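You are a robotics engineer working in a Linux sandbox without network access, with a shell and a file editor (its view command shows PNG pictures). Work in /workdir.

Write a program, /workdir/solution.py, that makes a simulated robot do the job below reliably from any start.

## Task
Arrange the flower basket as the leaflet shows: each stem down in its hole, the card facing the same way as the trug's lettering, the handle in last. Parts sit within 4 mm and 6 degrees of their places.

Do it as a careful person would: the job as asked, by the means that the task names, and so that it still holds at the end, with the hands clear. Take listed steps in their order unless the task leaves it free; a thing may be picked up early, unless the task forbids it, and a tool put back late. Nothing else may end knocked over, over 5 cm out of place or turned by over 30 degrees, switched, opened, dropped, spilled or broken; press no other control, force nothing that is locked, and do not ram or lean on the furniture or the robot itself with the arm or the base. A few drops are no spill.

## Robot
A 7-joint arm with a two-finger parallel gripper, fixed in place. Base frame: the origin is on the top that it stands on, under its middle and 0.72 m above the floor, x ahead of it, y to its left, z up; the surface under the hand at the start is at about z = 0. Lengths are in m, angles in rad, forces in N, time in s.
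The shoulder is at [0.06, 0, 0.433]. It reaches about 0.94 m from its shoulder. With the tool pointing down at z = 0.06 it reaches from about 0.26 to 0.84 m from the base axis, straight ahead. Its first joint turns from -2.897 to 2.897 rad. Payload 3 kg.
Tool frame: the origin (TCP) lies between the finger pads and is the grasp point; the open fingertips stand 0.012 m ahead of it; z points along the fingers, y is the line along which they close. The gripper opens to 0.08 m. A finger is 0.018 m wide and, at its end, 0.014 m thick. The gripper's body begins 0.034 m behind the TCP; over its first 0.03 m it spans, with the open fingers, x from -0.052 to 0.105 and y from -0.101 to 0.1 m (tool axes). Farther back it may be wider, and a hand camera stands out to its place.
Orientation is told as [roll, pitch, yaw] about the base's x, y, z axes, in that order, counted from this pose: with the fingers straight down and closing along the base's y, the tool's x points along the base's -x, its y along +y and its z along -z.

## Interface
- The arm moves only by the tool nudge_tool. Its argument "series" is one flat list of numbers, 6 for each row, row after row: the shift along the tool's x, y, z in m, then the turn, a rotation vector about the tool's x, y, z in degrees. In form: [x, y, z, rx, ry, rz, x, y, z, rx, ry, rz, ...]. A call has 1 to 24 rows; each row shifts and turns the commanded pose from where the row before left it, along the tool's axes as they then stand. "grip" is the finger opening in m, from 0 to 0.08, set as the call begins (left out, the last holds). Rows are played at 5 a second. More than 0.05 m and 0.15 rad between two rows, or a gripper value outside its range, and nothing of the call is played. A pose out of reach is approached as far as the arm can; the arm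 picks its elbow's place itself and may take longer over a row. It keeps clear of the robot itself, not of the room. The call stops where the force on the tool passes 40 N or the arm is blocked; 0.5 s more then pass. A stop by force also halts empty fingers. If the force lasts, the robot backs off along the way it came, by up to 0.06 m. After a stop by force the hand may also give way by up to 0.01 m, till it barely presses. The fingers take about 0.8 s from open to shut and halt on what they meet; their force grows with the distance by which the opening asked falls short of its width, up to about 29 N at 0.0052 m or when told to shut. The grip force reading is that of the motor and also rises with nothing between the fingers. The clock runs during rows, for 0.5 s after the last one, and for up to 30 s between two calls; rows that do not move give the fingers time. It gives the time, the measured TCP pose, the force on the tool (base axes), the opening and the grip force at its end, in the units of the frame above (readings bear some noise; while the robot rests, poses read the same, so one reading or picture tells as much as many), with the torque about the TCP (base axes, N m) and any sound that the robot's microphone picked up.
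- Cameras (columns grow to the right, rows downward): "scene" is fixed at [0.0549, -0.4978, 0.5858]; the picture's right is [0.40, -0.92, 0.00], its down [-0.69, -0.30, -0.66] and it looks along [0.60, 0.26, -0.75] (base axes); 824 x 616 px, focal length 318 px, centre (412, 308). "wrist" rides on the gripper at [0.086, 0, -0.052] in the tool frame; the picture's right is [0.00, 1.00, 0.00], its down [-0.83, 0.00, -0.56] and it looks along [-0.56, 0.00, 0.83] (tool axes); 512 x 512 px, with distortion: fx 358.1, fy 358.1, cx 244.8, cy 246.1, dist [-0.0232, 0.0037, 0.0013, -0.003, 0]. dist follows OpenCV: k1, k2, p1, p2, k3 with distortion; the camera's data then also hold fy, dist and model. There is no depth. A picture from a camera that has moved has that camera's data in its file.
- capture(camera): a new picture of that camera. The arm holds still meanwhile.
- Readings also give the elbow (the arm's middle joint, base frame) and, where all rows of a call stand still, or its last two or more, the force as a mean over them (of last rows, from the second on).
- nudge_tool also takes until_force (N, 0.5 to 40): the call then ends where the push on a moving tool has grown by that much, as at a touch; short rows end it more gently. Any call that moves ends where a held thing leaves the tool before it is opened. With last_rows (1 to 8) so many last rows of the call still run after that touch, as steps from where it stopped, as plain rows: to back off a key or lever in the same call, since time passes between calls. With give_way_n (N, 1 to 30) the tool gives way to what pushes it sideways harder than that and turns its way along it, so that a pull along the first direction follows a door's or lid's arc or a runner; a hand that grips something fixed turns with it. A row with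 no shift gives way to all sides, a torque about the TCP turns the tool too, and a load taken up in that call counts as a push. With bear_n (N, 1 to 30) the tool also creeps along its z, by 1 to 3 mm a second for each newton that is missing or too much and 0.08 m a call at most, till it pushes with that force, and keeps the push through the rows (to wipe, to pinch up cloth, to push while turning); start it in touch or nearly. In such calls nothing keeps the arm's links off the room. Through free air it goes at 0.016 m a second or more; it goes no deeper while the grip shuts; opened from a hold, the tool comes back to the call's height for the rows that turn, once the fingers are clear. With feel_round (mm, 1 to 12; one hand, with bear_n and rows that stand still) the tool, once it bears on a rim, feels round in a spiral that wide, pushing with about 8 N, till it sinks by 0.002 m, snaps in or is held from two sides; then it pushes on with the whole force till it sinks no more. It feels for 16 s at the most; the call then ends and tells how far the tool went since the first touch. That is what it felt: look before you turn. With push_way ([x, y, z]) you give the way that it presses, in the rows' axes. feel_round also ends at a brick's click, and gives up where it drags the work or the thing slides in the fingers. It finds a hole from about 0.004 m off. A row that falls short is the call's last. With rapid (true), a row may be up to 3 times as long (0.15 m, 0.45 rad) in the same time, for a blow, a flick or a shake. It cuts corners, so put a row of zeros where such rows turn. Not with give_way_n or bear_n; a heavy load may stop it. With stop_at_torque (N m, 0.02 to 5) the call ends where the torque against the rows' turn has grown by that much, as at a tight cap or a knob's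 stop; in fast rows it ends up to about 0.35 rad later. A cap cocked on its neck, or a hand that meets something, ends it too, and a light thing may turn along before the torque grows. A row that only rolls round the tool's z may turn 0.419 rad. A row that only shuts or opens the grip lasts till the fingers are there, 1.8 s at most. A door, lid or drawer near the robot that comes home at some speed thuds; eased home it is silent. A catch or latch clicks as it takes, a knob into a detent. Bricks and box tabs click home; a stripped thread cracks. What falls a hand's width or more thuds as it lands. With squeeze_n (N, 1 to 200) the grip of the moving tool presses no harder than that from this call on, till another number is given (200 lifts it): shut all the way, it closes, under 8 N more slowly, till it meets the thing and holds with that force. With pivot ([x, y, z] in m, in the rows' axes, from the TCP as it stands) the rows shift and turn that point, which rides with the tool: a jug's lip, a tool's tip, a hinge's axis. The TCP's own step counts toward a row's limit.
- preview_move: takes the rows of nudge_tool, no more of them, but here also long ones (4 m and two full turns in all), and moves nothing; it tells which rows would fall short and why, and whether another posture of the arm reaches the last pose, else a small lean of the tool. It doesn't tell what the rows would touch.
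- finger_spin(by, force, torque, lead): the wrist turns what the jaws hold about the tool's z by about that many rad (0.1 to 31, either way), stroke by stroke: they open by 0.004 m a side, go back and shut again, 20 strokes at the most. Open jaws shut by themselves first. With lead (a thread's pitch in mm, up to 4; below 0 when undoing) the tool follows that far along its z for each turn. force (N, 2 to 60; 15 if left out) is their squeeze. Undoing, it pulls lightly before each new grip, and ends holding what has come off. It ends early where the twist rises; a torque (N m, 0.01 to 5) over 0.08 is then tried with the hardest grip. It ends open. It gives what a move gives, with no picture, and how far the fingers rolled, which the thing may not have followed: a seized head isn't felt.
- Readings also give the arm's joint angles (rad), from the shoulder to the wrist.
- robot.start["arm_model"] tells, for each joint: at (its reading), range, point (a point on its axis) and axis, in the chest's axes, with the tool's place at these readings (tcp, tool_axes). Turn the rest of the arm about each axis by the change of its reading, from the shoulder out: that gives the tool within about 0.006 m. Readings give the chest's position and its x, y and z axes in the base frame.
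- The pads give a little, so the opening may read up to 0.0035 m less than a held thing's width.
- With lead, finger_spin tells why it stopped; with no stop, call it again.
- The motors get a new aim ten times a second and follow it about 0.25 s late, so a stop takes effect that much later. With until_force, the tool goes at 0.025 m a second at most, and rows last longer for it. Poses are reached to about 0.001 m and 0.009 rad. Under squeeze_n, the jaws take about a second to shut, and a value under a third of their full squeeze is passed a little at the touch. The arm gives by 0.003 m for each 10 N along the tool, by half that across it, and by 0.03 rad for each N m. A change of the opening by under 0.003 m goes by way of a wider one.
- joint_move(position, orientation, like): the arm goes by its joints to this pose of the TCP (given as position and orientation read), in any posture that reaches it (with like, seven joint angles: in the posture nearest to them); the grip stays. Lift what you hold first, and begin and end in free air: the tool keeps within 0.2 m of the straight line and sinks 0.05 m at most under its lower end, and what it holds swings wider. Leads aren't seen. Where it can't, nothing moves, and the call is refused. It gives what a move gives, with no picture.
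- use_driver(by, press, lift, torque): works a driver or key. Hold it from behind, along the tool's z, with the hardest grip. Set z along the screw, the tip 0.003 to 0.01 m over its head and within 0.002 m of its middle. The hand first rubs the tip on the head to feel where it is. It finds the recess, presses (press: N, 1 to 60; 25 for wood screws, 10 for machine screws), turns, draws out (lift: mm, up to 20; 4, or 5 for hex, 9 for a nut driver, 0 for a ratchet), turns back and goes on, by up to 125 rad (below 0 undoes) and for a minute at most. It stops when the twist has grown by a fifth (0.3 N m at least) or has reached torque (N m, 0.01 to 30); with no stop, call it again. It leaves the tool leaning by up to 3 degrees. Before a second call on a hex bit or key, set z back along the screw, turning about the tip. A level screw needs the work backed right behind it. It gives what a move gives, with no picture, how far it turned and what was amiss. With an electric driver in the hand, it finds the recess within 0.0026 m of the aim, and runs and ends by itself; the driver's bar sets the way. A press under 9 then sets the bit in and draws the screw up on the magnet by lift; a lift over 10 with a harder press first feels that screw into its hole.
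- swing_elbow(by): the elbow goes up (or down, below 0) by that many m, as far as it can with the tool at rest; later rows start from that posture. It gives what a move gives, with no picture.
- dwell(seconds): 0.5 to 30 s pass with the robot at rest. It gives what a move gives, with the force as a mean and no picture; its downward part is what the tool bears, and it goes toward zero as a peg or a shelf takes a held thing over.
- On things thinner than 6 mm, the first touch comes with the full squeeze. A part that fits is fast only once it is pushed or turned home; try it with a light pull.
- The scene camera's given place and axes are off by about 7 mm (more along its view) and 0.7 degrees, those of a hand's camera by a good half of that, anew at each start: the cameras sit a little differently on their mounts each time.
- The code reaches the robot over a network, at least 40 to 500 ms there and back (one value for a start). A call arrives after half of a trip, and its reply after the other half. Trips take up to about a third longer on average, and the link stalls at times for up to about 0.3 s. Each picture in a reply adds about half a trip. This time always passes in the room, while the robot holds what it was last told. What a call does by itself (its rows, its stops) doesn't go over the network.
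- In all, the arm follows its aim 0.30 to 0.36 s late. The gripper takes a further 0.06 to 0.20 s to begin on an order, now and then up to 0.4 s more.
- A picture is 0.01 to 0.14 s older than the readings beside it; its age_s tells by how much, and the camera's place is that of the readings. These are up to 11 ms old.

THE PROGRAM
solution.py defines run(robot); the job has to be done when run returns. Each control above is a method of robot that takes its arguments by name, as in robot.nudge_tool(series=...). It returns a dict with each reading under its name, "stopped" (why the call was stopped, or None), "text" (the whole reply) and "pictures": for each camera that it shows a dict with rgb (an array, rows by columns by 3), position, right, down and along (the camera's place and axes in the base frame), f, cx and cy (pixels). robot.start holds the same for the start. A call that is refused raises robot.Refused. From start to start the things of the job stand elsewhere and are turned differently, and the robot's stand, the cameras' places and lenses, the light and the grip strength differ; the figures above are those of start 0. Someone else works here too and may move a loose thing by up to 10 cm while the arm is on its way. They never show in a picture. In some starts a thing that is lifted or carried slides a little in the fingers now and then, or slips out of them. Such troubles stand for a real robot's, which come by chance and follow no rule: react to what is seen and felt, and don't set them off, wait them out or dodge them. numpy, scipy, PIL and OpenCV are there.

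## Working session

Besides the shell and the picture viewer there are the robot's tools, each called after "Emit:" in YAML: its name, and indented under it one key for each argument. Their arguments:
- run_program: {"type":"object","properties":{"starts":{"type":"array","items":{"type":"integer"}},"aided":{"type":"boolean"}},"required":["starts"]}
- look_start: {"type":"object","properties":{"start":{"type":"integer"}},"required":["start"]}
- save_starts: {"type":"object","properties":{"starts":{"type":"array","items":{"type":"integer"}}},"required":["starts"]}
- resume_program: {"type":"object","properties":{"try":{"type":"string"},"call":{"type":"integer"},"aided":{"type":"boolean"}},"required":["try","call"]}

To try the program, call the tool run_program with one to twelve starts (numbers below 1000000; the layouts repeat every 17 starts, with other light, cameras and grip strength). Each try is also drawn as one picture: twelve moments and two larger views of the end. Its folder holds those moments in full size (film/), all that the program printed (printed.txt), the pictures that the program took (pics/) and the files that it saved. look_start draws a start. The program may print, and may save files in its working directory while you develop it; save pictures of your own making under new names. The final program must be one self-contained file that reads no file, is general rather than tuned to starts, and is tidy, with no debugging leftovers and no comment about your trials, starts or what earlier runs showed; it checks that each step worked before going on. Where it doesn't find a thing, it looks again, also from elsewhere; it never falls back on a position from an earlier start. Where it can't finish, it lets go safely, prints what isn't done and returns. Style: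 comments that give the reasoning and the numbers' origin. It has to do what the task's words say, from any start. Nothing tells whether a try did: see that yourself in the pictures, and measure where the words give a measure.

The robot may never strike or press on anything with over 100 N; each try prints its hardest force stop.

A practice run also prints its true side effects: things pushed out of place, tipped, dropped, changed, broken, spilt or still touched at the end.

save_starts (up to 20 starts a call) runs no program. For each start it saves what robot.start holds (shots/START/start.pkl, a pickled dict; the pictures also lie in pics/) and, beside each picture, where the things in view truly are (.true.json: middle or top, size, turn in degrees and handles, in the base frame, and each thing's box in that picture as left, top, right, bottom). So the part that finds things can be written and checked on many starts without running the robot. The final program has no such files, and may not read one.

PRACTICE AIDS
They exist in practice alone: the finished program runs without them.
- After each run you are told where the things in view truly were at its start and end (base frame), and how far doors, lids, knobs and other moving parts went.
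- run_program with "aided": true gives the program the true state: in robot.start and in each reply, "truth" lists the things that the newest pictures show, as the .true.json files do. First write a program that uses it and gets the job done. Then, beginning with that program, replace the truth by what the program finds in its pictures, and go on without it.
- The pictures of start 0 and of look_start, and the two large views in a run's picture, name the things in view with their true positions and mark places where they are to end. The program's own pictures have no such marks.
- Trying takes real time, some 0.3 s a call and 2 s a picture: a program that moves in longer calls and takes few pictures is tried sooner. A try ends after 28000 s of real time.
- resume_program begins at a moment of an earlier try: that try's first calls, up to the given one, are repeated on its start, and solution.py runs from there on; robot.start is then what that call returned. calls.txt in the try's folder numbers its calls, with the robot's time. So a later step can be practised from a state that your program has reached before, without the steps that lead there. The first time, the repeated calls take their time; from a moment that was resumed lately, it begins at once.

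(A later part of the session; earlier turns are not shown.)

```bash
cd /workdir; cat parts/85_plan.py
```

```text
# ---------------------------------------------------------------------------------------------
# Holds: the ways in which the fingers can take each kind of thing.
# ---------------------------------------------------------------------------------------------

# In the thing's frame: the tool, and the point that is gripped. Then the width between the shut
# fingers, the opening to come with, and a cost for how much less sure this hold is than the
# best. A rough hold serves only to move a thing aside. Last, the squeeze to take it with.
Hold = namedtuple("Hold", "tool point width opening cost rough squeeze", defaults=(FULL,))


def backed(tools, by):
    return tools @ pose((0, 0, -by))


def hold_at(point, width, opening, cost, lean=0, roll=0, turn=0, depth=0.0, rough=False):
    """A hold on a point that lies depth ahead of the TCP. From above and closing along y, the
    tool is turned about z, rolled about x and then leans about its own y (degrees); a positive
    lean lowers the camera. The pads end 12 mm ahead of the TCP, so depth costs more and more."""
    turn, roll, lean = np.radians((turn, roll, lean))
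    rotation = spin(turn * UP) @ spin((roll, 0, 0)) @ spin((0, -lean, 0)) @ TOOL_DOWN
    return Hold(backed(pose(point, rotation), depth), np.array(point, float), width, opening,
                cost + 8000 * depth ** 2, rough)


def flower_holds(kind, stems, tips):
    """Across the head; across the stem at some heights, and roughly at some near the tip; and,
    where the hand only fits along the stem, on the head's rim with the last 12 mm of the fingers."""
    low, high, radius = kind.drum
    head, holds = (0, 0, (low + high) / 2), []
    for lean, side in itertools.product((0, 20, 35, 45, 55, 65, 75, 90, 105, 120, 135), (1, -1)):
        holds += [hold_at(head, 2 * radius, 2 * radius + spare, 0.004 * lean + 35 * (0.016 - spare),
                          side * lean, depth=depth, rough=lean > 90)
                  for depth in (0, 0.004, 0.008, 0.011)[:3 + (kind is LAVENDER)] for spare in (0.016, 0.008)]
        holds += [hold_at((0, 0, z), 2 * STEM, opening, 0.2 + 0.004 * lean + 35 * (0.02 - opening),
                          side * lean, depth=depth, rough=lean > 105 or z in tips)
                  for z in (stems + tips) * (lean > 50) for depth in (0.003, 0.008) for opening in (0.02, 0.012)]
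    # On a rose's small rim the fingers meet the calyx too, and a hard squeeze would pop it out.
    low, cost, squeeze = (low - 0.008, 2.6, 2 * GENTLE) if kind in ROSES else (low, 1.6, FULL)
    return holds + [hold_at((0, 0, (low + high) / 2), high - low, high - low + spare,
                            cost - 8000 * radius ** 2 + 35 * (0.016 - spare),
                            roll=roll, depth=radius, rough=True)._replace(squeeze=squeeze)
                    for roll in (90, -90) for spare in (0.016, 0.008) if kind is not LAVENDER]


def brick_holds():
    """Across its top edge, as the trug's sides come up to 20 mm under that; roughly, farther down."""
    return [hold_at((x, 0, z), 0.054, opening, 12 * abs(x) + 0.01 * abs(lean) + 30 * (OPEN - opening),
                    lean, depth=depth, rough=z < 0.05)
            for x in (0, -0.025, 0.025, -0.05, 0.05, -0.07, 0.07) for z, depth in ((0.054, 0), (0.054, 0.007), (0.046, 0))
            for lean in (0, -12, 12, -24, 24, -36, 36, -50, 50) for opening in (OPEN, 0.066)]


def card_holds():
    """By its edges or by its faces."""
    return [hold_at((0, -0.0013, 0.066), width, width + 0.018, cost + 0.004 * abs(lean), side * lean,
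                    turn=turn + half, depth=depth)
            for width, turn, cost in ((0.04, 90, 0), (0.0026, 0, 0.3)) for half in (0, 180)
            for lean in (0, 9, 16, 25, 35, 45, 60, 75) for side in (1, -1) for depth in (0, 0.006, 0.011)]


def handle_holds():
    """On its wrap, which has eight flats: between two of them it would turn in the fingers. With the
    camera raised by 33 degrees it sees the end of a bend, which tells best how the handle hangs."""
    return [hold_at((0, 0, BAR_Z), 2 * WRAP, 0.04, 0.008 * abs(roll) + cost, lean, roll, depth=depth)
            for roll in (0, -45, 45, -90, 90) for depth in (0, 0.004, 0.008)
            for lean, cost in ((-33, 0), (-45, 0.2), (-15, 0.3 if roll else 1.2), (0, 0.4 if roll else 1.5), (15, 2.5))]


def self_clear(kind, holds):
    """The holds in which only the pads touch the thing."""
    itself = Obstacles([kind.shape])
    return [hold for hold in holds if itself.hand_gap(hold.tool[None], hand_boxes(hold.opening), 0.001) > -0.001]


HOLDS = {kind: self_clear(kind, holds) for kind, holds in {
    **{rose: flower_holds(rose, (0.034,), (0.014,)) for rose in ROSES},
    DAISY: flower_holds(DAISY, (0.05, 0.072), (0.03,)),
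    SUNFLOWER: flower_holds(SUNFLOWER, (0.07, 0.1), (0.04,)), LAVENDER: flower_holds(LAVENDER, (0.07,), ()),
    BRICK: brick_holds(), CARD: card_holds(), HANDLE: handle_holds()}.items()}
# A card that lies flat is too thin to aim at: the fingers stop over its edges and feel for the table.
OVER_FLAT_CARD = [hold_at((0, -0.0013, 0.061), 0.04, 0.056, -6000 * depth ** 2, side * lean, turn=turn, depth=depth)
                  for turn in (90, 270) for lean in (90, 96, 83, 75) for side in (1, -1) for depth in (0.014, 0.017)]


def lies_flat(thing):
    return thing.kind is CARD and abs(thing.frame[2, 1]) > 0.95


def laid_flat(card):
    """The frame of a card that lies flat; pictures tell its slant badly. Face up, it rests on its
    top edge and on the end of its pick, 0.1 rad aslant."""
    slant = -np.pi / 2 - 0.1 if card.frame[2, 1] < 0 else np.pi / 2
    return pose(card.anchor, spin(yaw_of(card.frame) * UP) @ spin((slant, 0, 0))) @ inverse(pose(CARD.anchor[1]))


def unseen_tip(hold):
    """A cost for holds in which the camera cannot check the tip that is to find a hole: it sees
    from 0 to 69 degrees off the tool's z, and the head hides what lies behind it."""
    eye = carry(hold.tool, (0.086, 0, -0.052))
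    x, _, z = -eye @ hold.tool[:3, :3]
    return 0.7 * (not 0.03 < np.arctan2(-x, z) < 1.15 or norm(eye[:2]) < 0.25 * eye[2])


# ---------------------------------------------------------------------------------------------
# Planning: choosing a hold with which a thing can be both picked up and set where it is to go.
# ---------------------------------------------------------------------------------------------

# The tool's poses before, at and after a pick or a setting down, and the posture at the first.
Move = namedtuple("Move", "cost joints stops")
BACK_OFF, HOVER, RELEASE = 0.06, 0.052, 0.009
ROOMY = 0.005  # a gap that costs nothing


def twins(kind, frame):
    """The frames that stand for the same pose of a thing. A flower's begin with y level."""
    if kind in FLOWERS:
        level, third = across(frame[:3, 2])
        return pose(frame[:3, 3], np.column_stack([-third, level, frame[:3, 2]]) @ yaws(15))
    return frame @ pose(rotation=yaws(360 if kind is CARD else 180))


def narrowest(ways, openings, obstacles, least=0.0):
    """The hand's narrowest gap along each of some ways, up to ROOMY. Once it is under least, the
    rest of a way is left out."""
    gaps, openings = np.full(len(ways[0]), ROOMY), np.broadcast_to(openings, len(ways[0]))
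    for opening, way in itertools.product(np.unique(openings), ways):
        left = (gaps > least) & (openings == opening)
        if left.any():
            gaps[left] = np.minimum(gaps[left], obstacles.hand_gap(way[left], hand_boxes(opening), ROOMY))
    return gaps


def tightness(gaps):
    return np.where(gaps > 0, 100 * (ROOMY - gaps), np.inf)


def workable(tools, least=0.0):
    """A quick first test: the shut hand is over the table, the fingers point no more than 20
    degrees upward, and the wrist, 0.21 m behind them, is within the arm's 0.8 m."""
    middles, halves, room = hand_boxes(0.01)
    lowest = tools[:, 2, :3] @ middles.T - np.abs(tools[:, 2, :3]) @ halves.T - room
    return (tools[:, 2, 3] + lowest.min(1) > least) & (tools[:, 2, 2] < 0.35) \
        & (norm(carry(tools, (0, 0, -0.21)) - (0.06, 0, 0.433)) < 0.795)


def moves(arm, tools, costs, stops_of, obstacles, most):
    """Yields the index and the Move of poses that the arm can work at, the cheaper ones first.
    For an index, stops_of gives the stops with the arm as it is on coming and on going, or None."""
    order = cheapest(costs)[:most]
    for first in range(0, len(order), 40):
        batch = order[first:first + 40]
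        joints, strain = arm.reachable(tools[batch], obstacles, effort=0.02)
        for best in cheapest(costs[batch] + strain)[:20]:
            stops, coming, going = stops_of(batch[best])
            if stops is None:
                continue
            before = arm.follows(joints[best], stops[1::-1], obstacles)
            after = None if before is None else arm.follows(before, stops, obstacles)
            if after is not None and any(coming.exits(before, stops[0], obstacles)) \
                    and any(going.exits(after, stops[2], obstacles)):
                yield batch[best], Move(costs[batch[best]] + strain[best], before, stops)


def turned(point, axis, angles):
    """The motions that turn things about a line."""
    return pose(point, spin(np.multiply.outer(angles, axis))) @ pose(-point)


def grips(thing, rough):
    """Pairs of a hold and the tool's pose for it on a thing where it is, with or without the rough
    ones. Fingers may also come askew, by up to 45 degrees and with a wider opening, at the card's
    faces or, roughly, at a flower that lies. They swing a thin thing into line as they shut. By
    its edges they may tip the card over the 4 degrees of play in its hole, for 2 cm more reach,
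    and the brick by 15 degrees, which takes the hand's body past the handle wherever the brick is."""
    found, is_flower = [], thing.kind in FLOWERS
    frames = twins(thing.kind, laid_flat(thing) if lies_flat(thing) else thing.frame)
    for hold in OVER_FLAT_CARD if lies_flat(thing) else HOLDS[thing.kind]:
        if hold.rough and not rough:
            continue
        point, thin = carry(thing.frame, hold.point), hold.width < 0.015
        askew = rough and not thing.upright and hold.opening - hold.width < 0.01 if is_flower \
            else thing.kind is CARD and thin
        steps = 2 * askew
        if lies_flat(thing):  # the more the hand leans, the less of the pads reaches down to it
            hold, steps = hold._replace(cost=hold.cost + 6 * norm((frames[0] @ hold.tool)[:2, 2])), 3 * rough
        for angle in 0.38 * np.arange(-steps, steps + 1):
            wider = (0.022 if hold.width < 0.025 else 0.008) * min(np.tan(abs(angle)), 1)
            own = hold._replace(opening=round(hold.opening + wider, 3), cost=hold.cost + 1.5 * abs(angle))
            tools = turned(point, UP, angle) @ frames @ hold.tool
            for frame, tool in zip(*(each[workable(tools, -0.004)] for each in (frames, tools))):
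                found.append((own if thin or not angle else own._replace(tool=inverse(frame) @ tool, rough=True), tool))
        if thing.kind is CARD and thing.upright and not thin:
            tools = turned(thing.frame[:3, 3] + HOLE_DEPTH / 2 * UP, thing.frame[:3, 1], (-0.07, 0.07)) @ thing.frame @ hold.tool
            found += [(hold._replace(cost=hold.cost + 1, squeeze=GENTLE), tool) for tool in tools[workable(tools)]]
        if thing.kind is BRICK and hold.rough:
            tools = shifted(turned(point, thing.frame[:3, 0], (-0.26, 0.26)), 0.005 * UP)[:, None] @ frames @ hold.tool
            found += [(hold._replace(cost=hold.cost + 1, squeeze=2 * GENTLE), tool) for tool in tools.reshape(-1, 4, 4)]
    return found


def varied(thing, pairs, obstacles):
    """For a thing in a tight corner: holds that lie between the listed ones, by small random
    changes to those that come nearest to fitting."""
    chance, found = np.random.default_rng(0), []
    tools, openings = np.array([tool for _, tool in pairs]), [hold.opening for hold, _ in pairs]
    gaps = narrowest([tools], openings, obstacles, -1)
    for index in np.argsort([0.003 * hold.cost for hold, _ in pairs] - gaps)[:60]:
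        hold, tool = pairs[index]
        is_flower, point = thing.kind in FLOWERS, carry(thing.frame, hold.point)
        for lean, roll, swing, side, depth in chance.uniform(-1, 1, (40, 5)):
            change = turned(carry(inverse(hold.tool), hold.point), (0, 1, 0), 0.13 * lean) \
                @ pose((0.005 * side, 0, 0.002 * depth))
            swung = turned(point, UP, 0.15 * swing * is_flower) \
                @ turned(point, thing.frame[:3, 2], 0.13 * roll * is_flower)
            found.append((hold._replace(tool=hold.tool @ change, cost=hold.cost + 0.2), swung @ tool @ change))
    return found


def off_centre(pairs):
    """For a thing that lies on the table: rough holds with the hand to one side and wider open. As
    the fingers shut, one of them sweeps the thing to the middle; it must not pass over it."""
    found = []
    for (hold, tool), aside in itertools.product(pairs, (-0.02, -0.01, 0.01, 0.02)):
        if hold.opening + 2 * abs(aside) <= OPEN and abs(aside * tool[2, 1]) < 0.003:
            own = hold._replace(opening=round(hold.opening + 2 * abs(aside), 3), cost=hold.cost + 30 * abs(aside))
            found.append((own, shifted(tool, aside * tool[:3, 1] * (1, 1, 0))))
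    return found


def approaches(thing, tools, openings, obstacles):
    """For each pose the direction that the open hand best comes from, and a cost. That is along
    the fingers if it can be; their gap is a slot, so it may also be aslant."""
    itself, costs, comes = Obstacles([thing.shape()]), np.full(len(tools), np.inf), np.zeros((len(tools), 3))
    own = np.flatnonzero(workable(tools))
    own = own[narrowest([tools[own]], openings[own], obstacles) > 0]
    for direction in -np.concatenate([cone(0), cone(0.5, count=8), cone(1.1, count=2)]):
        slant = 0.5 * np.arccos(-direction[2])
        left = own[costs[own] > slant + 0.3]
        come = tools[left, :3, :3] @ direction
        ways = [shifted(tools[left], by * come) for by in (BACK_OFF, 0.021, 0, 0.007, 0.04, 0.014, 0.029)]
        cost = tightness(narrowest(ways, openings[left], obstacles)) + slant
        clear = np.flatnonzero(cost < costs[left])
        clear = clear[narrowest([way[clear] for way in ways], openings[left[clear]], itself, -0.001) > -0.001]
        costs[left[clear]], comes[left[clear]] = cost[clear], come[clear]
    return comes, costs


def picks(arm, thing, pairs, obstacles, extra=lambda hold: 0):
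    """Yields holds with the Move that picks a thing up in them; extra gives each a further cost."""
    holds, tools = [hold for hold, _ in pairs], np.reshape([tool for _, tool in pairs], (-1, 4, 4))
    comes, costs = approaches(thing, tools, np.array([hold.opening for hold in holds]), obstacles)
    costs += 1.5 * np.abs(tools[:, 2, 1]) * (not thing.upright)  # best with both fingers equally low
    for index in np.flatnonzero(np.isfinite(costs)):
        costs[index] += holds[index].cost + extra(holds[index])
    touching = min(obstacles.load_gap(thing.frame[None], thing.balls(thing.frame))[0], 0)

    def stops_of(index):
        """What stands in a hole leaves straight up, by 5 mm more than the hole is deep; anything
        else may also leave as the hand came. It may not run into more than it touches now."""
        tool, hold = tools[index], holds[index]
        load = Thing(thing.kind, inverse(hold.tool)).balls(np.eye(4))
        in_hole = thing.upright and thing.kind is not BRICK
        for leave in [0.033 * UP] if in_hole else [0.04 * UP, BACK_OFF * comes[index]]:
            way = shifted(tool, np.linspace(0, 1, 5)[:, None] * leave)
            if leave[2] > 0.01 and obstacles.hand_gap(way, hand_boxes(hold.width)).min() > 0 \
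                    and obstacles.load_gap(way, load).min() > touching - 0.003:
                return ([shifted(tool, BACK_OFF * comes[index]), tool, way[-1]],
                        arm.holding(hold.opening, NO_BALLS), arm.holding(hold.width, load))
        return None, None, None

    for index, move in moves(arm, tools, costs, stops_of, obstacles, 480):
        yield holds[index], move


def setting(goals, grasp, width, obstacles):
    """The tool's poses that bring a thing held at grasp to each of some goals, and their costs."""
    tools = goals @ grasp
    costs, own = np.full(len(tools), np.inf), workable(tools)
    if width < 0.005:  # a head that drops on fingers that held its stem is dragged along by them
        own &= (goals[:, 2, 2] < 0.7) | (goals[:, 2, 3] < goals[:, 2, 3].min(initial=1) + 0.001)
    ways = [backed(tools[own], by) for by in (0, 0.015, 0.04)] + [shifted(tools[own], up * UP) for up in (0.02, HOVER)]
    costs[own] = tightness(narrowest(ways, min(width + RELEASE, OPEN), obstacles))
    return tools, costs


def best_setting(arm, kind, goals, costs, grasp, width, obstacles):
    """The Move that sets a thing held at grasp at the best of some goals, or None."""
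    tools, tight = setting(goals, grasp, width, obstacles)
    arms = arm.holding(width, Thing(kind, np.eye(4)).balls(grasp)), arm.holding(width + RELEASE, NO_BALLS)

    def stops_of(index):
        return [shifted(tools[index], HOVER * UP), tools[index], backed(tools[index], 0.04)], *arms

    return next((move for _, move in moves(arm, tools, costs + tight, stops_of, obstacles, 120)), None)


def best_transfer(arm, thing, pairs, goals, costs, obstacles, extra):
    """The cost, the hold and the pick that serve best to bring a thing to one of some goals, or
    None. Of the first three holds that work at both ends it takes the cheapest."""
    rough, settings, found = {}, {}, []

    def at_goal(hold):
        key = hold.tool.tobytes()
        if key not in rough:
            rough[key] = (costs + setting(goals, hold.tool, hold.width, obstacles)[1]).min()
        return rough[key] + extra(hold)

    for hold, pick in itertools.islice(picks(arm, thing, pairs, obstacles, at_goal), 40):
        key = hold.tool.tobytes()
        if key not in settings:
            settings[key] = best_setting(arm, thing.kind, goals, costs, hold.tool, hold.width, obstacles)
            if settings[key]:
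                found.append((pick.cost - rough[key] + settings[key].cost, hold, pick))
        if len(found) > 2 or found and pick.cost > found[0][0] + 0.3:
            break
    return min(found, key=lambda each: each[0], default=None)
```

```bash
cd /workdir; cat parts/88_gauge.py parts/90_hand.py
```

```text
# ---------------------------------------------------------------------------------------------
# Gauging: how a thing sits in the fingers. The pads leave it free to slide in their plane and to
# turn about the line between them. The pivot is the gripped point with the tool's axes.
# ---------------------------------------------------------------------------------------------

# In the hand the card's tip matters most, so it is a part of its own. Its top rim is left out:
# in the hand's shade either of its two edges may look like the outline.
HELD_CARD = replace(CARD, parts=[CARD.parts[0], Part("wood", lathe((4, 1.95), (45.5, 1.95)), 0.003),
                                 Part("wood", lathe((0, 0.3), (0.25, 1), (1, 1.7), (2, 1.95)), 0.0002)])
CARD_RIM = (-0.03, -0.005, 0.072), (0.03, 0.002, 0.077)
# The held handle is seen edge on, so the ends of its wrap and the knuckles of its bends matter most.
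HELD_HANDLE = replace(HANDLE, parts=[
    *(Part("purple", tube((a, 0, BAR_Z), (b, 0, BAR_Z), 0.0074), spacing)
      for a, b, spacing in ((-0.0365, -0.035, 0.0002), (-0.035, 0.035, 0.004), (0.035, 0.0365, 0.0002))),
    *(Part("wood", tube(0.9 * a + 0.1 * b, 0.1 * a + 0.9 * b, CANE)) for a, b in CANES),
    *(Part("wood", a + CANE * cone(*np.linspace(0, np.pi, 9), count=16), 0.0004) for a, _ in CANES if a[2] > 0.15)])
BORE = 0.0015  # a hole looks dark from this far down, under its chamfer


def slipped(frame, pivot, slides, turns):
    """The frames of a held thing after some slides along its own z and turns between the pads."""
    return frame @ pivot @ pose(slides[:, None] * pivot[2, :3] * (1, 0, 1), spin(turns[:, None] * (0, 1, 0))) @ inverse(pivot)


def by_holes(frame, picture):
    """A held brick's frame, slid along till its holes lie on the dark spots: its ends seldom show."""
    slides = np.arange(-0.016, 0.016, 0.0002)[:, None] * frame[:3, 0]
    bores = lattice(HOLE_PITCH * np.arange(-2, 3), (-HOLE_ROW, HOLE_ROW), BRICK_TOP - BORE)
    pixels = picture.pixels(carry(frame, bores)[:, None] + slides)
    shades = np.log(picture.sample(picture.rgb, pixels)[picture.shows(pixels).all(1), :, 1] + 0.02)
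    dip = ndimage.gaussian_filter1d(shades.sum(0) - np.median(shades.sum(0)), 8)
    note("holes", len(shades), dip.min(), 1000 * norm(slides[dip.argmin()]))
    return shifted(frame, slides[dip.argmin()]) if dip.min() < -0.5 else frame


def gauge_rigid(thing, pivot, picture, fingers):
    """The frame of a held brick, card or handle, and whether the picture tells it."""

    def fitted(start, cost):
        seen = Thing({CARD: HELD_CARD, HANDLE: HELD_HANDLE}.get(thing.kind, thing.kind), start)
        screens = Obstacles(fingers.shapes + [Shape([box(start, *CARD_RIM)])] * (thing.kind is CARD))
        doubts = (0.001, 0.0005, 0.002, 0.03, 0.05, 0.03)
        match, = fit_outlines([Fit(seen, [picture], doubts, pivot, screens)], REACHES[2:])
        return match.found - cost, seen.frame

    # Mostly it sits as it was taken, so a fit from another start has to be clearly better.
    fits = [fitted(thing.frame, 0)]
    if fits[0][0] < 0.9:
        slides, turns, _ = lattice(np.linspace(-0.012, 0.008, 6), np.linspace(-0.7, 0.7, 15), 0).T
        fits += map(fitted, slipped(thing.frame, pivot, slides, turns), 0.05 + 4 * np.abs(slides) + 0.2 * np.abs(turns))
    merit, frame = max(fits, key=lambda fit: fit[0])
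    note("gauge rigid", fits[0][0], merit)
    if merit < 0.25:
        return thing.frame, False
    return by_holes(frame, picture) if thing.kind is BRICK else frame, True


def stem_ends(flower, side, picture):
    """Looks along a flower's stem for its tip and its neck. Yields those that show, each as a point
    in the flower's frame, the picture's row that it is at, and how many rows that may be off."""
    stalk, head = flower.kind.parts[:2]
    zs = np.arange(-0.05, 0.14, 0.00025)
    across_it = np.linspace(-0.003, 0.003, 13)[:, None] * side
    pixels = picture.pixels(carry(flower.frame, zs[:, None] * UP)[:, None] + across_it)
    # Glints wash out the stem's colour, but it stays greener than what is on both sides of it.
    red, green, blue = np.log(ndimage.uniform_filter(picture.sample(picture.rgb, pixels), (7, 2, 1)) + 0.02).T
    tint, greens = green - (red + blue) / 2, picture.sample(picture.mask("green"), pixels)
    thin = ramp(tint[6] - np.maximum(tint[1], tint[12]), 0.045, 0.05)
    thick = np.maximum(greens[:, [2, 10]].mean(1), picture.sample(picture.mask(head.colour), pixels[:, 6]))
    shown = picture.shows(pixels[:, 6])
    off_green = shown & (greens[:, [0, 12]].max(1) < 0.5)
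    # Blur puts the tip 0.6 mm farther out, and the round calyx the neck as much farther in.
    for z, signs, clear, length, within, doubt in (
            (-0.0006, thin, off_green, 32, 0.05, 2),
            (stalk.points[:, 2].max() + 0.0006, thick, shown, 16, 0.012, 4)):
        rise = ndimage.correlate1d(signs, np.repeat([-1, 0, 1], (length, 1, length)) / length)
        rise *= ndimage.minimum_filter1d(clear, length) * np.sqrt(np.maximum(1 - ((zs - z) / within) ** 2, 0))
        note("stem end", z, 1000 * (zs[rise.argmax()] - z), rise.max())
        if rise.max() > 0.55:
            yield z * UP, pixels[rise.argmax(), 6, 1], doubt


def gauge_flower(flower, pivot, picture, fingers):
    """The frame of a held flower, and whether its tip shows. In the shut fingers it looks pressed to
    55 % of its width. Its outline tells how it lies between them, and the ends of its stem how it
    has slid and turned."""
    flatten = pivot @ np.diag([1, 0.55, 1, 1]) @ inverse(pivot)
    parts = [part._replace(points=carry(flatten, part.points)) for part in flower.kind.parts]
    seen = Thing(replace(flower.kind, parts=parts), flower.frame)
    fit_outlines([Fit(seen, [picture], (1e-5, 0.0005, 1e-5, 0.03, 1e-5, 0.03), pivot, fingers)], REACHES[2:])
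    slides, turns, _ = lattice(np.arange(-0.008, 0.0081, 0.0004), np.arange(-0.5, 0.5, 0.002), 0).T
    frames = slipped(seen.frame, pivot, slides, turns)
    # The squeeze pushes a head up to 3 mm along its stem; turns are rare, but may be large.
    costs = 2 * np.log1p((slides / 0.003) ** 2) + 1.5 * np.log1p((turns / 0.015) ** 2)
    ends = list(stem_ends(seen, seen.frame[:3, :3] @ pivot[:3, 1], picture))
    for point, row, doubt in ends:
        costs += ((picture.pixels(carry(frames, point))[:, 1] - row) / doubt) ** 2 / 2
    return frames[costs.argmin()], any(point[2] < 0 for point, _, _ in ends)


# ---------------------------------------------------------------------------------------------
# The hand: picking up, setting in and laying down.
# ---------------------------------------------------------------------------------------------

TOUCH = 4  # N: well over the force reading's noise of 1 N, and harmless to foam and wire


class Feeler:
    """Works out where a hole is from the heights at which a tip lands round it: on the chamfer it
    lands the deeper the nearer it is. Offsets are along and across the way in which a held thing
    can slide between the pads; the camera measures that way to 2.5 mm, the other to 1 mm."""

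    STEP = 0.0004

    def __init__(self, slot):
        self.slot = slot
        self.x, self.y, self.z = np.meshgrid(*(np.arange(-count, count + 1) * self.STEP for count in (25, 12, 15)),
                                             indexing="ij")
        self.odds = (1 + ((self.x / 0.0025) ** 2 + (self.y / 0.001) ** 2 + (self.z / 0.002) ** 2) / 4) ** -3

    def best(self):
        """The offset at which the tip is most likely to go in."""
        odds = ndimage.gaussian_filter(self.odds.sum(2), 0.6 * self.slot.play / self.STEP, mode="constant")
        at = np.unravel_index(odds.argmax(), odds.shape)
        return np.array([self.x[at][0], self.y[at][0]])

    def landed(self, offset, depth):
        off = np.hypot(self.x - offset[0], self.y - offset[1])
        misfit = (np.maximum(self.slot.chamfer - off, 0) + self.z - depth) / 0.0005
        self.odds *= (0.03 + ramp(off, self.slot.play, 0.001)) * (1 + misfit ** 2 / 4) ** -2.5


class Hand:
    """Handles one thing at a time, and raises a Mishap where a step is not as it should be."""

    def __init__(self, arm, eyes, world):
        self.arm, self.eyes, self.world = arm, eyes, world
        self.hold = self.grasp = None  # grasp: the tool's pose in the held thing's frame
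        self.gripped = 0.0             # the width that the fingers read when they took it
        self.doubted = np.zeros(6)     # the two ends of the last thing that seemed to have moved

    def _carry(self, thing, grasp):
        self.world.held, self.grasp = thing, grasp
        own = inverse(grasp) if thing else None
        self.arm.load = Thing(thing.kind, own).balls(np.eye(4)) if thing else NO_BALLS
        self.eyes.held = [carry(own, part.points) for part in thing.kind.parts] if thing else []

    def keep(self):
        """Makes sure that the held thing is still between the fingers."""
        if self.world.held and "left the tool" in (self.arm.stopped or ""):
            self.arm.grip(0)  # from a gentle squeeze they would be slow to show it
        if self.world.held and self.arm.width < 0.3 * self.gripped:
            name = self.world.held.kind.name
            self._carry(None, None)
            raise Mishap(f"the {name} slipped out", self.arm.tool[:3, 3])

    def _go(self, joints, stops):
        """Goes to the first of some stops, if need be by way of a higher place; tells whether it could."""
        arm, obstacles = self.arm, self.world.obstacles()
        for _ in range(2):
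            arrived = arm.go(joints, stops, obstacles, 6)
            self.keep()
            if arrived:
                return True
            arm.withdraw(obstacles, 0.2)
            self.keep()
        return False

    # -- Picking up ----------------------------------------------------------------------------

    def _check(self, thing):
        """Makes sure that a thing has not been moved. One picture may mislead, so it is overruled
        if a search has since found the thing at the same place again."""
        ends = np.append(thing.frame[:3, 3], thing.anchor)
        if not self.world.stays(thing, [self.eyes.snap()]) and norm(ends - self.doubted) > 0.005:
            self.doubted = ends
            self.world.things.remove(thing)
            raise Mishap(f"the {thing.kind.name} is no longer where it was", thing.anchor)

    def pick(self, thing, hold, move):
        arm, world, name = self.arm, self.world, thing.kind.name
        arm.withdraw(world.obstacles())
        arm.grip(hold.opening)
        if not self._go(move.joints, move.stops):
            raise Mishap(f"the arm found no way to the {name}")
        planned = thing.frame
        self._check(thing)
        before, at, after = thing.frame @ inverse(planned) @ np.array(move.stops)
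        self.eyes.pictures.clear()
        if arm.line(before, shifted(at, 0.2 * (before - at)[:3, 3]), step=0.005, rest=0, until_force=TOUCH):
            arm.line(at, step=0.0025, until_force=TOUCH)
        reached = gap_between(at, arm.tool)[0] < 0.004
        if reached and lies_flat(thing):
            arm.bear(TOUCH / 2)
        off = inverse(at) @ arm.tool
        note("reached", thing, np.round(1000 * off[:3, 3], 1), arm.force)
        # The pads give by up to 3.5 mm, and a chenille head squeezes to under half its width. A
        # brick or a card that is taken askew may stay so.
        widest = hold.width + (0.01 if hold.rough and thing.kind not in FLOWERS else 0.003)
        if not reached or not 0.2 * hold.width < arm.grip(0, hold.squeeze) < widest:
            note("no grip", arm.width)
            arm.grip(hold.opening)
            arm.line(before, step=0.01)
            world.things.remove(thing)
            raise Mishap(f"the fingers did not get the {name}", thing.anchor)
        note("gripped", arm.width, hold.width)
        world.things.remove(thing)
        self.hold, self.gripped = hold, arm.width
        self._carry(thing, hold.tool @ pose(off[:3, 3] * (1, 0, 1)))  # the fingers centre it
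        free = arm.line(shifted(arm.aim, (after - at)[:3, 3]), step=0.004, until_force=3 * TOUCH)
        self.keep()
        if not free:
            self.let_go(arm.tool @ inverse(self.grasp))
            raise Mishap(f"the {name} did not come free", thing.anchor)
        if hold.squeeze < FULL and thing.kind not in FLOWERS:
            arm.grip(0)
        arm.withdraw(world.obstacles())
        self.keep()

    def _gauge(self):
        """Takes a picture, and measures in it how the held thing sits; tells whether that is sure."""
        arm, picture = self.arm, self.eyes.shoot()
        thing = Thing(self.world.held.kind, arm.tool @ inverse(self.grasp))
        middles, halves, _ = hand_boxes(arm.width, body=False)
        fingers = Obstacles([Shape(list(zip(arm.tool @ pose(middles), halves)))])
        gauge = gauge_flower if thing.kind in FLOWERS else gauge_rigid
        pivot = pose(self.hold.point, self.grasp[:3, :3])
        frame, sure = gauge(thing, pivot, picture, fingers)
        change = inverse(thing.frame @ pivot) @ frame @ pivot
        note("gauge", thing, Thing(thing.kind, frame), np.round(1000 * change[:3, 3], 1), np.round(np.degrees(turn_of(change[:3, :3])), 1), arm.width)
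        self._carry(self.world.held, inverse(frame) @ arm.tool)
        self.eyes.keep(picture)
        return sure

    # -- Setting down --------------------------------------------------------------------------

    def let_go(self, frame):
        """Opens the fingers just enough, and draws them back; the thing is then taken to be at frame."""
        arm, thing = self.arm, self.world.held
        arm.grip(self.hold.width + RELEASE)
        self._carry(None, None)
        arm.line(backed(arm.aim, 0.04), step=0.008, until_force=2 * TOUCH)
        thing.frame = frame
        self.world.things.append(thing)
        self.eyes.pictures.clear()

    def _plan(self, goals, costs):
        move = best_setting(self.arm, self.world.held.kind, goals, costs, self.grasp, self.hold.width,
                            self.world.obstacles())
        if move is None:
            raise Mishap(f"there is no room to set the {self.world.held.kind.name} down as it is held")
        return move

    def _show(self, move):
        """Gauges the held thing close to where it is to go, with none of the other things behind
        its lower end and, if that can be, with the trug in view. Tells whether the gauge is sure."""
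        arm, hover, kind = self.arm, move.stops[0], self.world.held.kind
        obstacles, screens = self.world.obstacles(), self.world.screens()
        offsets = np.concatenate([length * cone(0, 0.6, 1.1, count=8) for length in (0.04, 0.08, 0.13)])
        tools = shifted(hover, offsets)
        gaps = np.minimum(obstacles.hand_gap(tools, hand_boxes(arm.width)), obstacles.load_gap(tools, arm.load))
        costs = np.where(gaps > 0.008, 4 * norm(offsets) + 20 * np.maximum(0.03 - gaps, 0), np.inf)
        probes = lattice(0, 0, np.linspace(-0.015, 0.03, 10)) if kind in STEMS else kind.marks[-1][1]
        trug = carry(self.world.one(TRUG).frame, TRUG.marks[0][1])
        for index in np.flatnonzero(np.isfinite(costs)):
            points, eye = carry(tools[index] @ inverse(self.grasp), probes), carry(tools[index], self.eyes.mount[:3, 3])
            behind = points + np.geomspace(0.01, 0.5, 30)[:, None, None] * unit(points - eye)
            costs[index] += 3 * (screens.point_gap(behind).min(0) < 0.005).mean() \
                - (2 if kind is BRICK else 0.5) * self.eyes.in_view(tools[index], trug)
        for index in cheapest(costs)[:8]:
            joints = arm.follows(move.joints, [hover, tools[index]], obstacles)
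            if joints is not None:
                self._go(joints, [tools[index]] + move.stops * (arm.follows(joints, [tools[index], *move.stops], obstacles) is not None))
                break
        self.eyes.pictures.clear()
        return self._gauge()

    def set_in(self, basket, slot):
        """Brings the held thing over a slot, feels it in, and lets go. If the basket seems to have
        moved, or the thing does not go in, it takes a closer look and tries again."""
        for attempt in range(3):
            if attempt:
                self.world.review(basket.goal(slot)[:3, 3])
                self.keep()
            sure = self._show(self._plan(*basket.goals(slot)))
            move = self._plan(*basket.goals(slot))
            if not self._go(move.joints, move.stops):
                continue
            own = inverse(basket.goal(slot)) @ move.stops[1] @ inverse(self.grasp)
            self.eyes.snap()
            if (basket.stays(self.eyes.pictures) or attempt) and self._feel_in(slot, basket.goal(slot) @ own, own[2, 3], sure):
                return self.let_go(basket.goal(slot) @ shifted(own, -own[2, 3] * UP))
        raise Mishap(f"the {slot.kind.name} did not go into its place")

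    def _feel_in(self, slot, goal, short, sure):
        """Lowers the held thing to a goal that is short of home; tells whether it went in. Where
        it lands on the rim, it is lifted and tried where the hole is then likeliest. A tip that
        the camera is not sure of may miss the brick altogether, so it must touch the hole's bottom."""
        arm, feeler, tip = self.arm, Feeler(slot), inverse(self.grasp)[:3, 3]
        along, mouth = across(arm.tool[:3, 1])[0], goal[:3, 3] + (slot.depth - short) * UP
        axes = np.array([along, np.cross(UP, along), -UP])
        clear, probing = 0.005, not sure and short < 0.001
        for _ in range(6):
            above = shifted(goal @ self.grasp, feeler.best() @ axes[:2] + (slot.depth - short + clear) * UP)
            if arm.line(above, step=0.005, until_force=slot.push):
                arm.trim(above, tip)
                note("above", Thing(slot.kind, arm.tool @ inverse(self.grasp)))
                for way, step, rest in ((clear + 0.006, 0.001, 0), (slot.depth - short - 0.006, 0.002, 1), (0.007, 0.001, 1))[:2 + probing]:
                    if not arm.shift(-way * UP, step=step, rest=rest, until_force=slot.push):
                        break
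            self.keep()
            *offset, depth = axes @ (carry(arm.tool, tip) - mouth)
            note("felt", Thing(slot.kind, arm.tool @ inverse(self.grasp)), np.round(1000 * np.array(offset), 1), "depth", 1000 * depth, "of", slot.depth - short, arm.force, probing, bool(arm.stopped))
            # The height in the fingers is good to about 3 mm. A stem that misses the brick may land
            # on the trug's rim, 8 mm short of a hole's depth.
            if depth > slot.depth - short - (0.005 if slot.kind in STEMS else 0.008) and (arm.stopped or not probing):
                return True
            # A stem that binds halfway drops home once it is let go; pulled, it would lift the brick.
            if slot.kind in STEMS and sure and depth > 0.012:
                return True
            if not -0.008 < depth < 0.009:
                break  # it is not on a chamfer: it has turned in the fingers, or something is in the way
            feeler.landed(offset, depth)
            clear = max(0.003, 0.003 - depth)
            arm.shift((clear + depth) * UP, step=0.005, rest=0)
        arm.shift(max(mouth[2] + 0.02 - carry(arm.tool, tip)[2], 0.005) * UP, step=0.005)
        return False

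    def put_down(self, goals, costs):
        """Sets the held thing on the table at the best of some goals, and finds how it came to rest."""
        arm, world, thing = self.arm, self.world, self.world.held
        move = self._plan(goals, costs)
        if not self._go(move.joints, move.stops):
            raise Mishap(f"the arm found no way to put the {thing.kind.name} down")
        if arm.line(shifted(move.stops[1], 0.008 * UP), step=0.005, until_force=TOUCH):
            arm.line(move.stops[1], step=0.001, until_force=TOUCH)
        self.keep()
        self.let_go(move.stops[1] @ inverse(self.grasp))
        if not world.confirm(thing):
            world.things.remove(thing)
            raise Mishap(f"the {thing.kind.name} is not where it was put", thing.anchor)
```

```bash
cd /workdir; cat parts/82_basket.py parts/95_job.py parts/99_run.py
```

```text
# ---------------------------------------------------------------------------------------------
# The basket: the leaflet's steps, and whether they are done.
# ---------------------------------------------------------------------------------------------

# A part's place in the trug's frame; how deep it sits there; how far off the middle it still
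# goes in, and how far off it still lands on the chamfer; and the push (N) that tells a landing.
Slot = namedtuple("Slot", "name kind place depth play chamfer push")
STEMS = (CARD, *FLOWERS)


def hole(kind, column, row):
    name = f"{kind.name} in hole {column + 3} of the {'back' if row > 0 else 'front'} row"
    place = (column * HOLE_PITCH, row * HOLE_ROW, TRUG_FLOOR + BRICK_TOP - HOLE_DEPTH)
    # A soft head gives way in the fingers, so that its stem slides in from farther off.
    return Slot(name, kind, place, HOLE_DEPTH, 0.0012 if kind is CARD else 0.0025, 0.0042, 5)


# The leaflet: the brick; red, pink, card, pink, red in front; lavender, daisy, sunflower, daisy,
# lavender behind; the handle. Within a row, what is lower or more hemmed in goes first.
STEPS = (Slot("brick in the trug", BRICK, (0, 0, TRUG_FLOOR), 0.038, 0.0016, 0.0028, 5),
         hole(CARD, 0, -1), hole(PINK_ROSE, -1, -1), hole(PINK_ROSE, 1, -1),
         hole(RED_ROSE, -2, -1), hole(RED_ROSE, 2, -1),
         hole(DAISY, -1, 1), hole(DAISY, 1, 1), hole(SUNFLOWER, 0, 1),
         hole(LAVENDER, -2, 1), hole(LAVENDER, 2, 1),
         Slot("handle in the trug", HANDLE, (0, 0, 0.022), 0.028, 0.0012, 0.004, 6))
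# Where the card and the handle can be stood up to be taken anew.
IN_BLOCK = {kind: Slot(f"{kind.name} in its block", kind, place, HOLE_DEPTH, 0.0012, 0.004, 5)
            for kind, place in HOMES.items()}
STANDS = {CARD: [STEPS[1]._replace(name="card in its hole, facing any way"), IN_BLOCK[CARD]], HANDLE: [IN_BLOCK[HANDLE]]}


class Basket:
    def __init__(self, world):
        self.world = world

    def goal(self, slot):
        """A part's frame when it is home. The brick has some play, so its holes go by itself."""
        if slot in IN_BLOCK.values():
            return self.world.home(slot.kind)
        trug = self.world.one(TRUG).frame
        brick = self.filling(STEPS[0]) if slot.kind in STEMS else None
        if not brick:
            return trug @ pose(slot.place)
        frame = brick.frame if brick.frame[:3, 0] @ trug[:3, 0] > 0 else brick.frame @ HALF_TURN
        return pose(carry(frame, slot.place - TRUG_FLOOR * UP), trug[:3, :3])

    def goals(self, slot):
        """Frames at which the fingers may let go of a part, and their costs. A stem that is 10 mm
        into its hole drops home by itself, which leaves the hand more room; the card could turn."""
        goal = self.goal(slot)
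        frames = goal @ pose(rotation=yaws(15)) if slot in STANDS[CARD] else twins(slot.kind, goal)
        shorts = {0: 0, 0.007: 0.15, 0.014: 0.4} if slot.kind in FLOWERS or slot in STANDS[CARD] else {0: 0}
        return (np.concatenate([shifted(frames, short * UP) for short in shorts]),
                np.repeat(list(shorts.values()), len(frames)))

    def filling(self, slot):
        """The thing that is home in a slot, or None. The task allows 4 mm and 6 degrees. A flower
        is judged by its head: in its hole it leans by 4 degrees at most, or 10 mm."""
        goal = self.goal(slot)
        for thing in self.world.all_of(slot.kind):
            if slot.kind in FLOWERS:
                home = thing.upright and norm((thing.anchor - Thing(slot.kind, goal).anchor) * (0.5, 0.5, 1)) < 0.006
            else:
                length, angle = gap_between(thing.frame, twins(slot.kind, goal))
                home = length[0] < 0.004 and angle.min() < np.radians(5.5)
            if home:
                return thing
        return None

    def undone(self):
        return [slot for slot in STEPS if not self.filling(slot)]

    def loose(self, *kinds):
        home = [self.filling(slot) for slot in STEPS]
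        return [thing for thing in self.world.all_of(*kinds) if thing not in home]

    def to_come(self, before=None):
        """The shapes of the parts that are still to be set in, up to a slot."""
        return [Thing(slot.kind, self.goal(slot)).shape()
                for slot in itertools.takewhile(lambda slot: slot is not before, self.undone())]

    def stays(self, pictures):
        """Whether the trug and its brick are where they were; small changes are taken up."""
        world = self.world
        return all(world.stays(thing, pictures) for thing in (world.one(TRUG), self.filling(STEPS[0])) if thing)

    def inspect(self, *things):
        """Looks at parts that have been set in, and measures those that have a way to face."""
        world, place = self.world, self.world.one(TRUG).anchor
        all_views = [world.near_views(thing, 1 if thing.kind in FLOWERS else 2) for thing in things]
        if not self.stays(showing(world.eyes.pictures, place)[:4]):
            raise Mishap("the trug is no longer where it was", place)
        for thing, views in zip(things, all_views):
            if not world.stays(thing, views):
                world.things.remove(thing)
                raise Mishap(f"the {thing.kind.name} is not in its place", thing.anchor)
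            if thing.kind is CARD and len(things) == 1:  # later the flowers hide its print
                tell_front(thing, views, world.screens(thing))


# ---------------------------------------------------------------------------------------------
# The job: which part goes next, and what has to be moved first.
# ---------------------------------------------------------------------------------------------

EASY = 2.2  # a transfer that costs more is so awkward that laying the part down anew is safer
TRIES = 10  # for each of the leaflet's places
DROP = 0.008  # where the fingers would touch the table first, they let go of a flower this high


def resting(kind, yaw):
    """How a part comes to rest on the table, with its head or its middle over the origin."""
    if kind in FLOWERS:
        return lying(kind, np.zeros(3), yaw, tip_floor=None if kind in ROSES else 0)
    on_back = pose((0, -kind.anchor[1][2], WRAP if kind is HANDLE else STEM), spin((-np.pi / 2, 0, 0)))
    return flat_pose(0, 0, yaw) @ (np.eye(4) if kind is BRICK else on_back)


def usual_hold(kind):
    """The hold that a part at rest on the table is best taken with."""
    if kind in FLOWERS:
        return hold_at(np.mean(kind.drum[:2]) * UP, 0, 2 * kind.drum[2] + 0.016, 0, lean=45)
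    return {BRICK: HOLDS[BRICK][0], CARD: OVER_FLAT_CARD[0], HANDLE: hold_at(BAR_Z * UP, 0, 0.04, 0, roll=90)}[kind]


class Job:
    def __init__(self, robot):
        self.arm = Arm(robot)
        self.eyes = Eyes(robot, self.arm)
        self.world = World(self.arm, self.eyes)
        self.basket, self.hand = Basket(self.world), Hand(self.arm, self.eyes, self.world)
        self.laid = Counter()  # how often each part has been laid down anew
        self.lost = Counter()  # how often the part for each slot has had to be searched for
        self.failed = []       # the tool's poses in the picks that went wrong

    # -- Choosing ------------------------------------------------------------------------------

    def grips(self, thing, rough):
        """The grips of a thing. One failure may be chance; with more, grips like it cost much more."""
        pairs = grips(thing, rough)
        tools, counts = np.reshape([tool for _, tool in pairs], (-1, 4, 4)), np.zeros(len(pairs))
        for failed in self.failed * bool(pairs):
            length, angle = gap_between(failed, tools)
            counts += (length < 0.03) & (angle < 0.3)
        return [(hold._replace(cost=hold.cost + 0.3 * count ** 2), tool) for (hold, tool), count in zip(pairs, counts)]

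    def transfer(self, thing, slot, vary=False):
        """The cost, the hold and the pick that bring a thing straight to a slot, or None."""
        obstacles, pairs = self.world.obstacles(thing), self.grips(thing, rough=False)
        if vary and pairs:
            pairs = varied(thing, pairs, obstacles)
        return pairs and best_transfer(self.arm, thing, pairs, *self.basket.goals(slot), obstacles,
                                       lambda hold: unseen_tip(hold) * (thing.kind in STEMS))

    def any_pick(self, thing, obstacles, to_lay=False):
        """A hold and a pick, however rough, that get a thing off its place, or None; if asked,
        one in which the hand stays over the table as it lays the thing down."""
        pairs = self.grips(thing, rough=True)
        if to_lay:
            frames = twins(thing.kind, shifted(resting(thing.kind, 0), (0.5, 0, DROP)))
            pairs = [(hold, tool) for hold, tool in pairs if workable(frames @ hold.tool, 0.001).any()]
        found = list(itertools.islice(picks(self.arm, thing, pairs, obstacles), 1)) if pairs else []
        if pairs and (not found or to_lay and found[0][1].cost > EASY):
            found += itertools.islice(picks(self.arm, thing, varied(thing, pairs, obstacles), obstacles), 1)
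        aside = [] if found or thing.upright else off_centre(pairs)
        if aside:
            found += itertools.islice(picks(self.arm, thing, varied(thing, aside, obstacles), obstacles), 1)
        return min(found, key=lambda each: each[1].cost, default=None)

    def resting_places(self, kind, avoid=()):
        """Frames in which a part can be laid on free table and be taken again with a good hold,
        and their costs. Only the table between the base and the things is sure to be there."""
        world, axes = self.world, self.world.one(LEAFLET).frame
        known = carry(inverse(axes), np.vstack([np.zeros(3)] + [thing.points for thing in world.things]))
        low, high = known.min(0)[:2] + 0.02, known.max(0)[:2] - 0.02
        spots = carry(axes, lattice(*(np.arange(a, b, 0.025) for a, b in zip(low, high)), 0))
        obstacles = Obstacles(world.obstacles().shapes + self.basket.to_come())
        around = Obstacles(obstacles.shapes[1:])  # all but the table
        spots = spots[(around.point_gap(spots + 0.01 * UP) > 0.035) & (np.abs(norm(spots) - 0.55) < 0.27)]
        balls = Thing(kind, np.eye(4)).balls(np.eye(4))[::3]
        usual, goals, goal_costs = usual_hold(kind), [], []
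        # Each a height, a slant and a cost: a flat thing may be let go aslant, with its tip on the table.
        releases = [(0.001, 0, 0), (DROP, 0, 1)] + [(0.001, 0.5, 2), (0.001, 1, 4)] * (kind in STANDS)
        # The hold decides which headings the arm can serve, so each heading offers its best places.
        for yaw in np.arange(12) * np.pi / 6:
            frames = shifted(resting(kind, yaw), spots)
            tips = carry(inverse(axes), frames[:, :3, 3])[:, :2]
            frames = frames[((tips > low) & (tips < high)).all(1)]
            tools, free = frames @ usual.tool, around.load_gap(frames, balls)
            gaps = np.minimum(*(around.hand_gap(backed(tools, by), hand_boxes(usual.opening)) for by in (0, BACK_OFF)))
            costs = np.where((free > 0.015) & (gaps > 0.008), 15 * (0.06 - free) + 20 * np.maximum(0.03 - gaps, 0), np.inf)
            for place in avoid:
                costs += 10 * np.maximum(0.3 - norm((frames[:, :3, 3] - place)[:, :2]), 0)
            own = cheapest(costs)[:75:3]
            costs = costs[own] + (self.arm.reachable(tools[own], obstacles, effort=0)[1] if len(own) else 0)
            for best, (height, slant, extra) in itertools.product(cheapest(costs)[:4], releases):
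                goals += list(twins(kind, shifted(frames[own[best]], height * UP) @ pose(rotation=spin((slant, 0, 0)))))
                goal_costs += [costs[best] + extra] * (len(goals) - len(goal_costs))
        return np.reshape(goals, (-1, 4, 4)), np.array(goal_costs)

    # -- Doing ---------------------------------------------------------------------------------

    @contextlib.contextmanager
    def holding(self, thing, hold, move):
        """Picks a thing up; the pick counts as failed unless all that follows it goes well."""
        self.failed.append(move.stops[1])
        self.hand.pick(thing, hold, move)
        yield
        self.failed.pop()

    def lay_anew(self, thing, avoid=(), depth=0):
        """Moves a part to free table, and before it a flower that is in its way; tells whether it could."""
        found = self.any_pick(thing, self.world.obstacles(thing), to_lay=True)
        if found:
            note("LAY ANEW", thing, nm(found[0]), found[1].cost)
            with self.holding(thing, *found):
                self.hand.put_down(*self.resting_places(thing.kind, avoid))
            self.laid[thing] += 1
            return True
        return depth < 2 and self.make_way(thing, avoid, depth)

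    def make_way(self, thing, avoid=(), depth=0):
        """Moves the nearest flower without which a thing can be picked up; tells whether it could."""
        near = sorted((other for other in self.basket.loose(*FLOWERS)
                       if other is not thing and norm(other.middle - thing.middle) < 0.3),
                      key=lambda other: norm(other.middle - thing.middle))
        for group in [[other] for other in near[:4]] + [near]:
            if group and self.any_pick(thing, self.world.obstacles(thing, *group)):
                return any(self.lay_anew(other, (*avoid, thing.middle), depth + 1) for other in group)
        return False

    def save_hemmed_in(self):
        """Moves the flowers that the growing basket would put out of reach."""
        world, basket = self.world, self.basket
        for thing in basket.loose(*FLOWERS):
            if not self.laid[thing] and Obstacles([world.one(TRUG).shape()]).point_gap(thing.points).min() < 0.2:
                last = [slot for slot in STEPS if slot.kind is thing.kind][-1]
                now = world.obstacles(thing)
                if not self.any_pick(thing, Obstacles(now.shapes + basket.to_come(last))) and self.any_pick(thing, now):
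                    self.lay_anew(thing)

    def advance(self, slot):
        """Fills a slot, or does one thing that brings that nearer."""
        world, loose = self.world, self.basket.loose(slot.kind)
        if not loose:
            self.lost[slot] += 1
            if self.lost[slot] > 2:
                raise Trouble(f"no {slot.kind.name} can be found")
            raise Mishap(f"no {slot.kind.name} was found", world.one(TRUG).anchor)
        # A fallen card or handle may have to be stood up first.
        goals = [slot] + STANDS.get(slot.kind, []) * (not loose[0].upright)
        for goal, vary in itertools.product(goals, (False, True)):
            plans = [(*plan, thing) for thing in loose for plan in [self.transfer(thing, goal, vary)] if plan]
            cost, hold, pick, thing = min(plans, key=lambda plan: plan[0], default=(np.inf, None, None, None))
            note("PLAN", goal.name, cost, thing, hold and nm(hold))
            awkward = cost > EASY if slot.kind in FLOWERS else goal is goals[-1] and vary and not plans
            if awkward and not (thing and self.laid[thing]) \
                    and any(self.lay_anew(each) for each in sorted(loose, key=self.laid.__getitem__)):
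                return
            if plans:
                with self.holding(thing, hold, pick):
                    self.hand.set_in(self.basket, goal)
                return self.basket.inspect(thing)
        if not any(self.make_way(thing) for thing in loose):
            raise Mishap(f"the {slot.kind.name} is out of the hand's reach", loose[0].anchor)

    def empty_hand(self):
        """Puts back what a mishap has left in the hand: standing if it can, else on the table."""
        self.hand.keep()
        thing = self.world.held
        for stand in STANDS.get(thing and thing.kind, [])[::-1]:
            try:
                return self.hand.set_in(self.basket, stand)
            except Mishap:
                if not self.world.held:
                    raise
        if self.world.held:
            back, (goals, costs) = twins(thing.kind, thing.frame), self.resting_places(thing.kind)
            self.hand.put_down(np.concatenate([goals, back]), np.append(costs, [10] * len(back)))

    def build(self):
        """Takes the leaflet's steps in their order; a part that has come out again goes back first."""
        tries, checked, places, begun = Counter(), None, (), False
        while True:
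            try:
                for place in places:
                    self.world.review(place)
                places, undone = (), self.basket.undone()
                tries[tuple(undone[:1])] += 1
                if max(tries.values()) > TRIES:
                    raise Trouble("a step failed too often")
                self.empty_hand()
                if not begun:
                    self.save_hemmed_in()
                    begun = True
                # The whole basket is checked before the handle closes it, and again at the end.
                if len(undone) < 2 and checked != undone:
                    checked = undone
                    self.basket.inspect(*[self.basket.filling(each) for each in STEPS if each not in undone])
                elif undone:
                    self.advance(undone[0])
                else:
                    return
            except Mishap as mishap:
                print(f"Trying again: {mishap}.")
                note("MISHAP", mishap)
                places = mishap.places

    def finish(self):
        """Leaves the hand empty and clear of everything."""
        for _ in range(2):
            with contextlib.suppress(Mishap, Trouble):
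                self.empty_hand()
        if self.world.held:  # with no better place for it, it goes down till it touches
            self.arm.shift(-self.arm.lowest(self.arm.aim) * UP, step=0.005, until_force=TOUCH)
            self.hand.let_go(self.arm.tool @ inverse(self.hand.grasp))
        self.arm.withdraw(self.world.obstacles(), 0.25)


def run(robot):
    job = Job(robot)
    try:
        job.world.survey()
        job.build()
    except (Trouble, robot.Refused) as trouble:
        print(f"Giving up: {trouble}.")
    finally:
        job.finish()
    undone = job.basket.undone() if job.world.all_of(TRUG) else STEPS
    print("Not done: " + "; ".join(slot.name for slot in undone) if undone else "The basket is arranged.")
```

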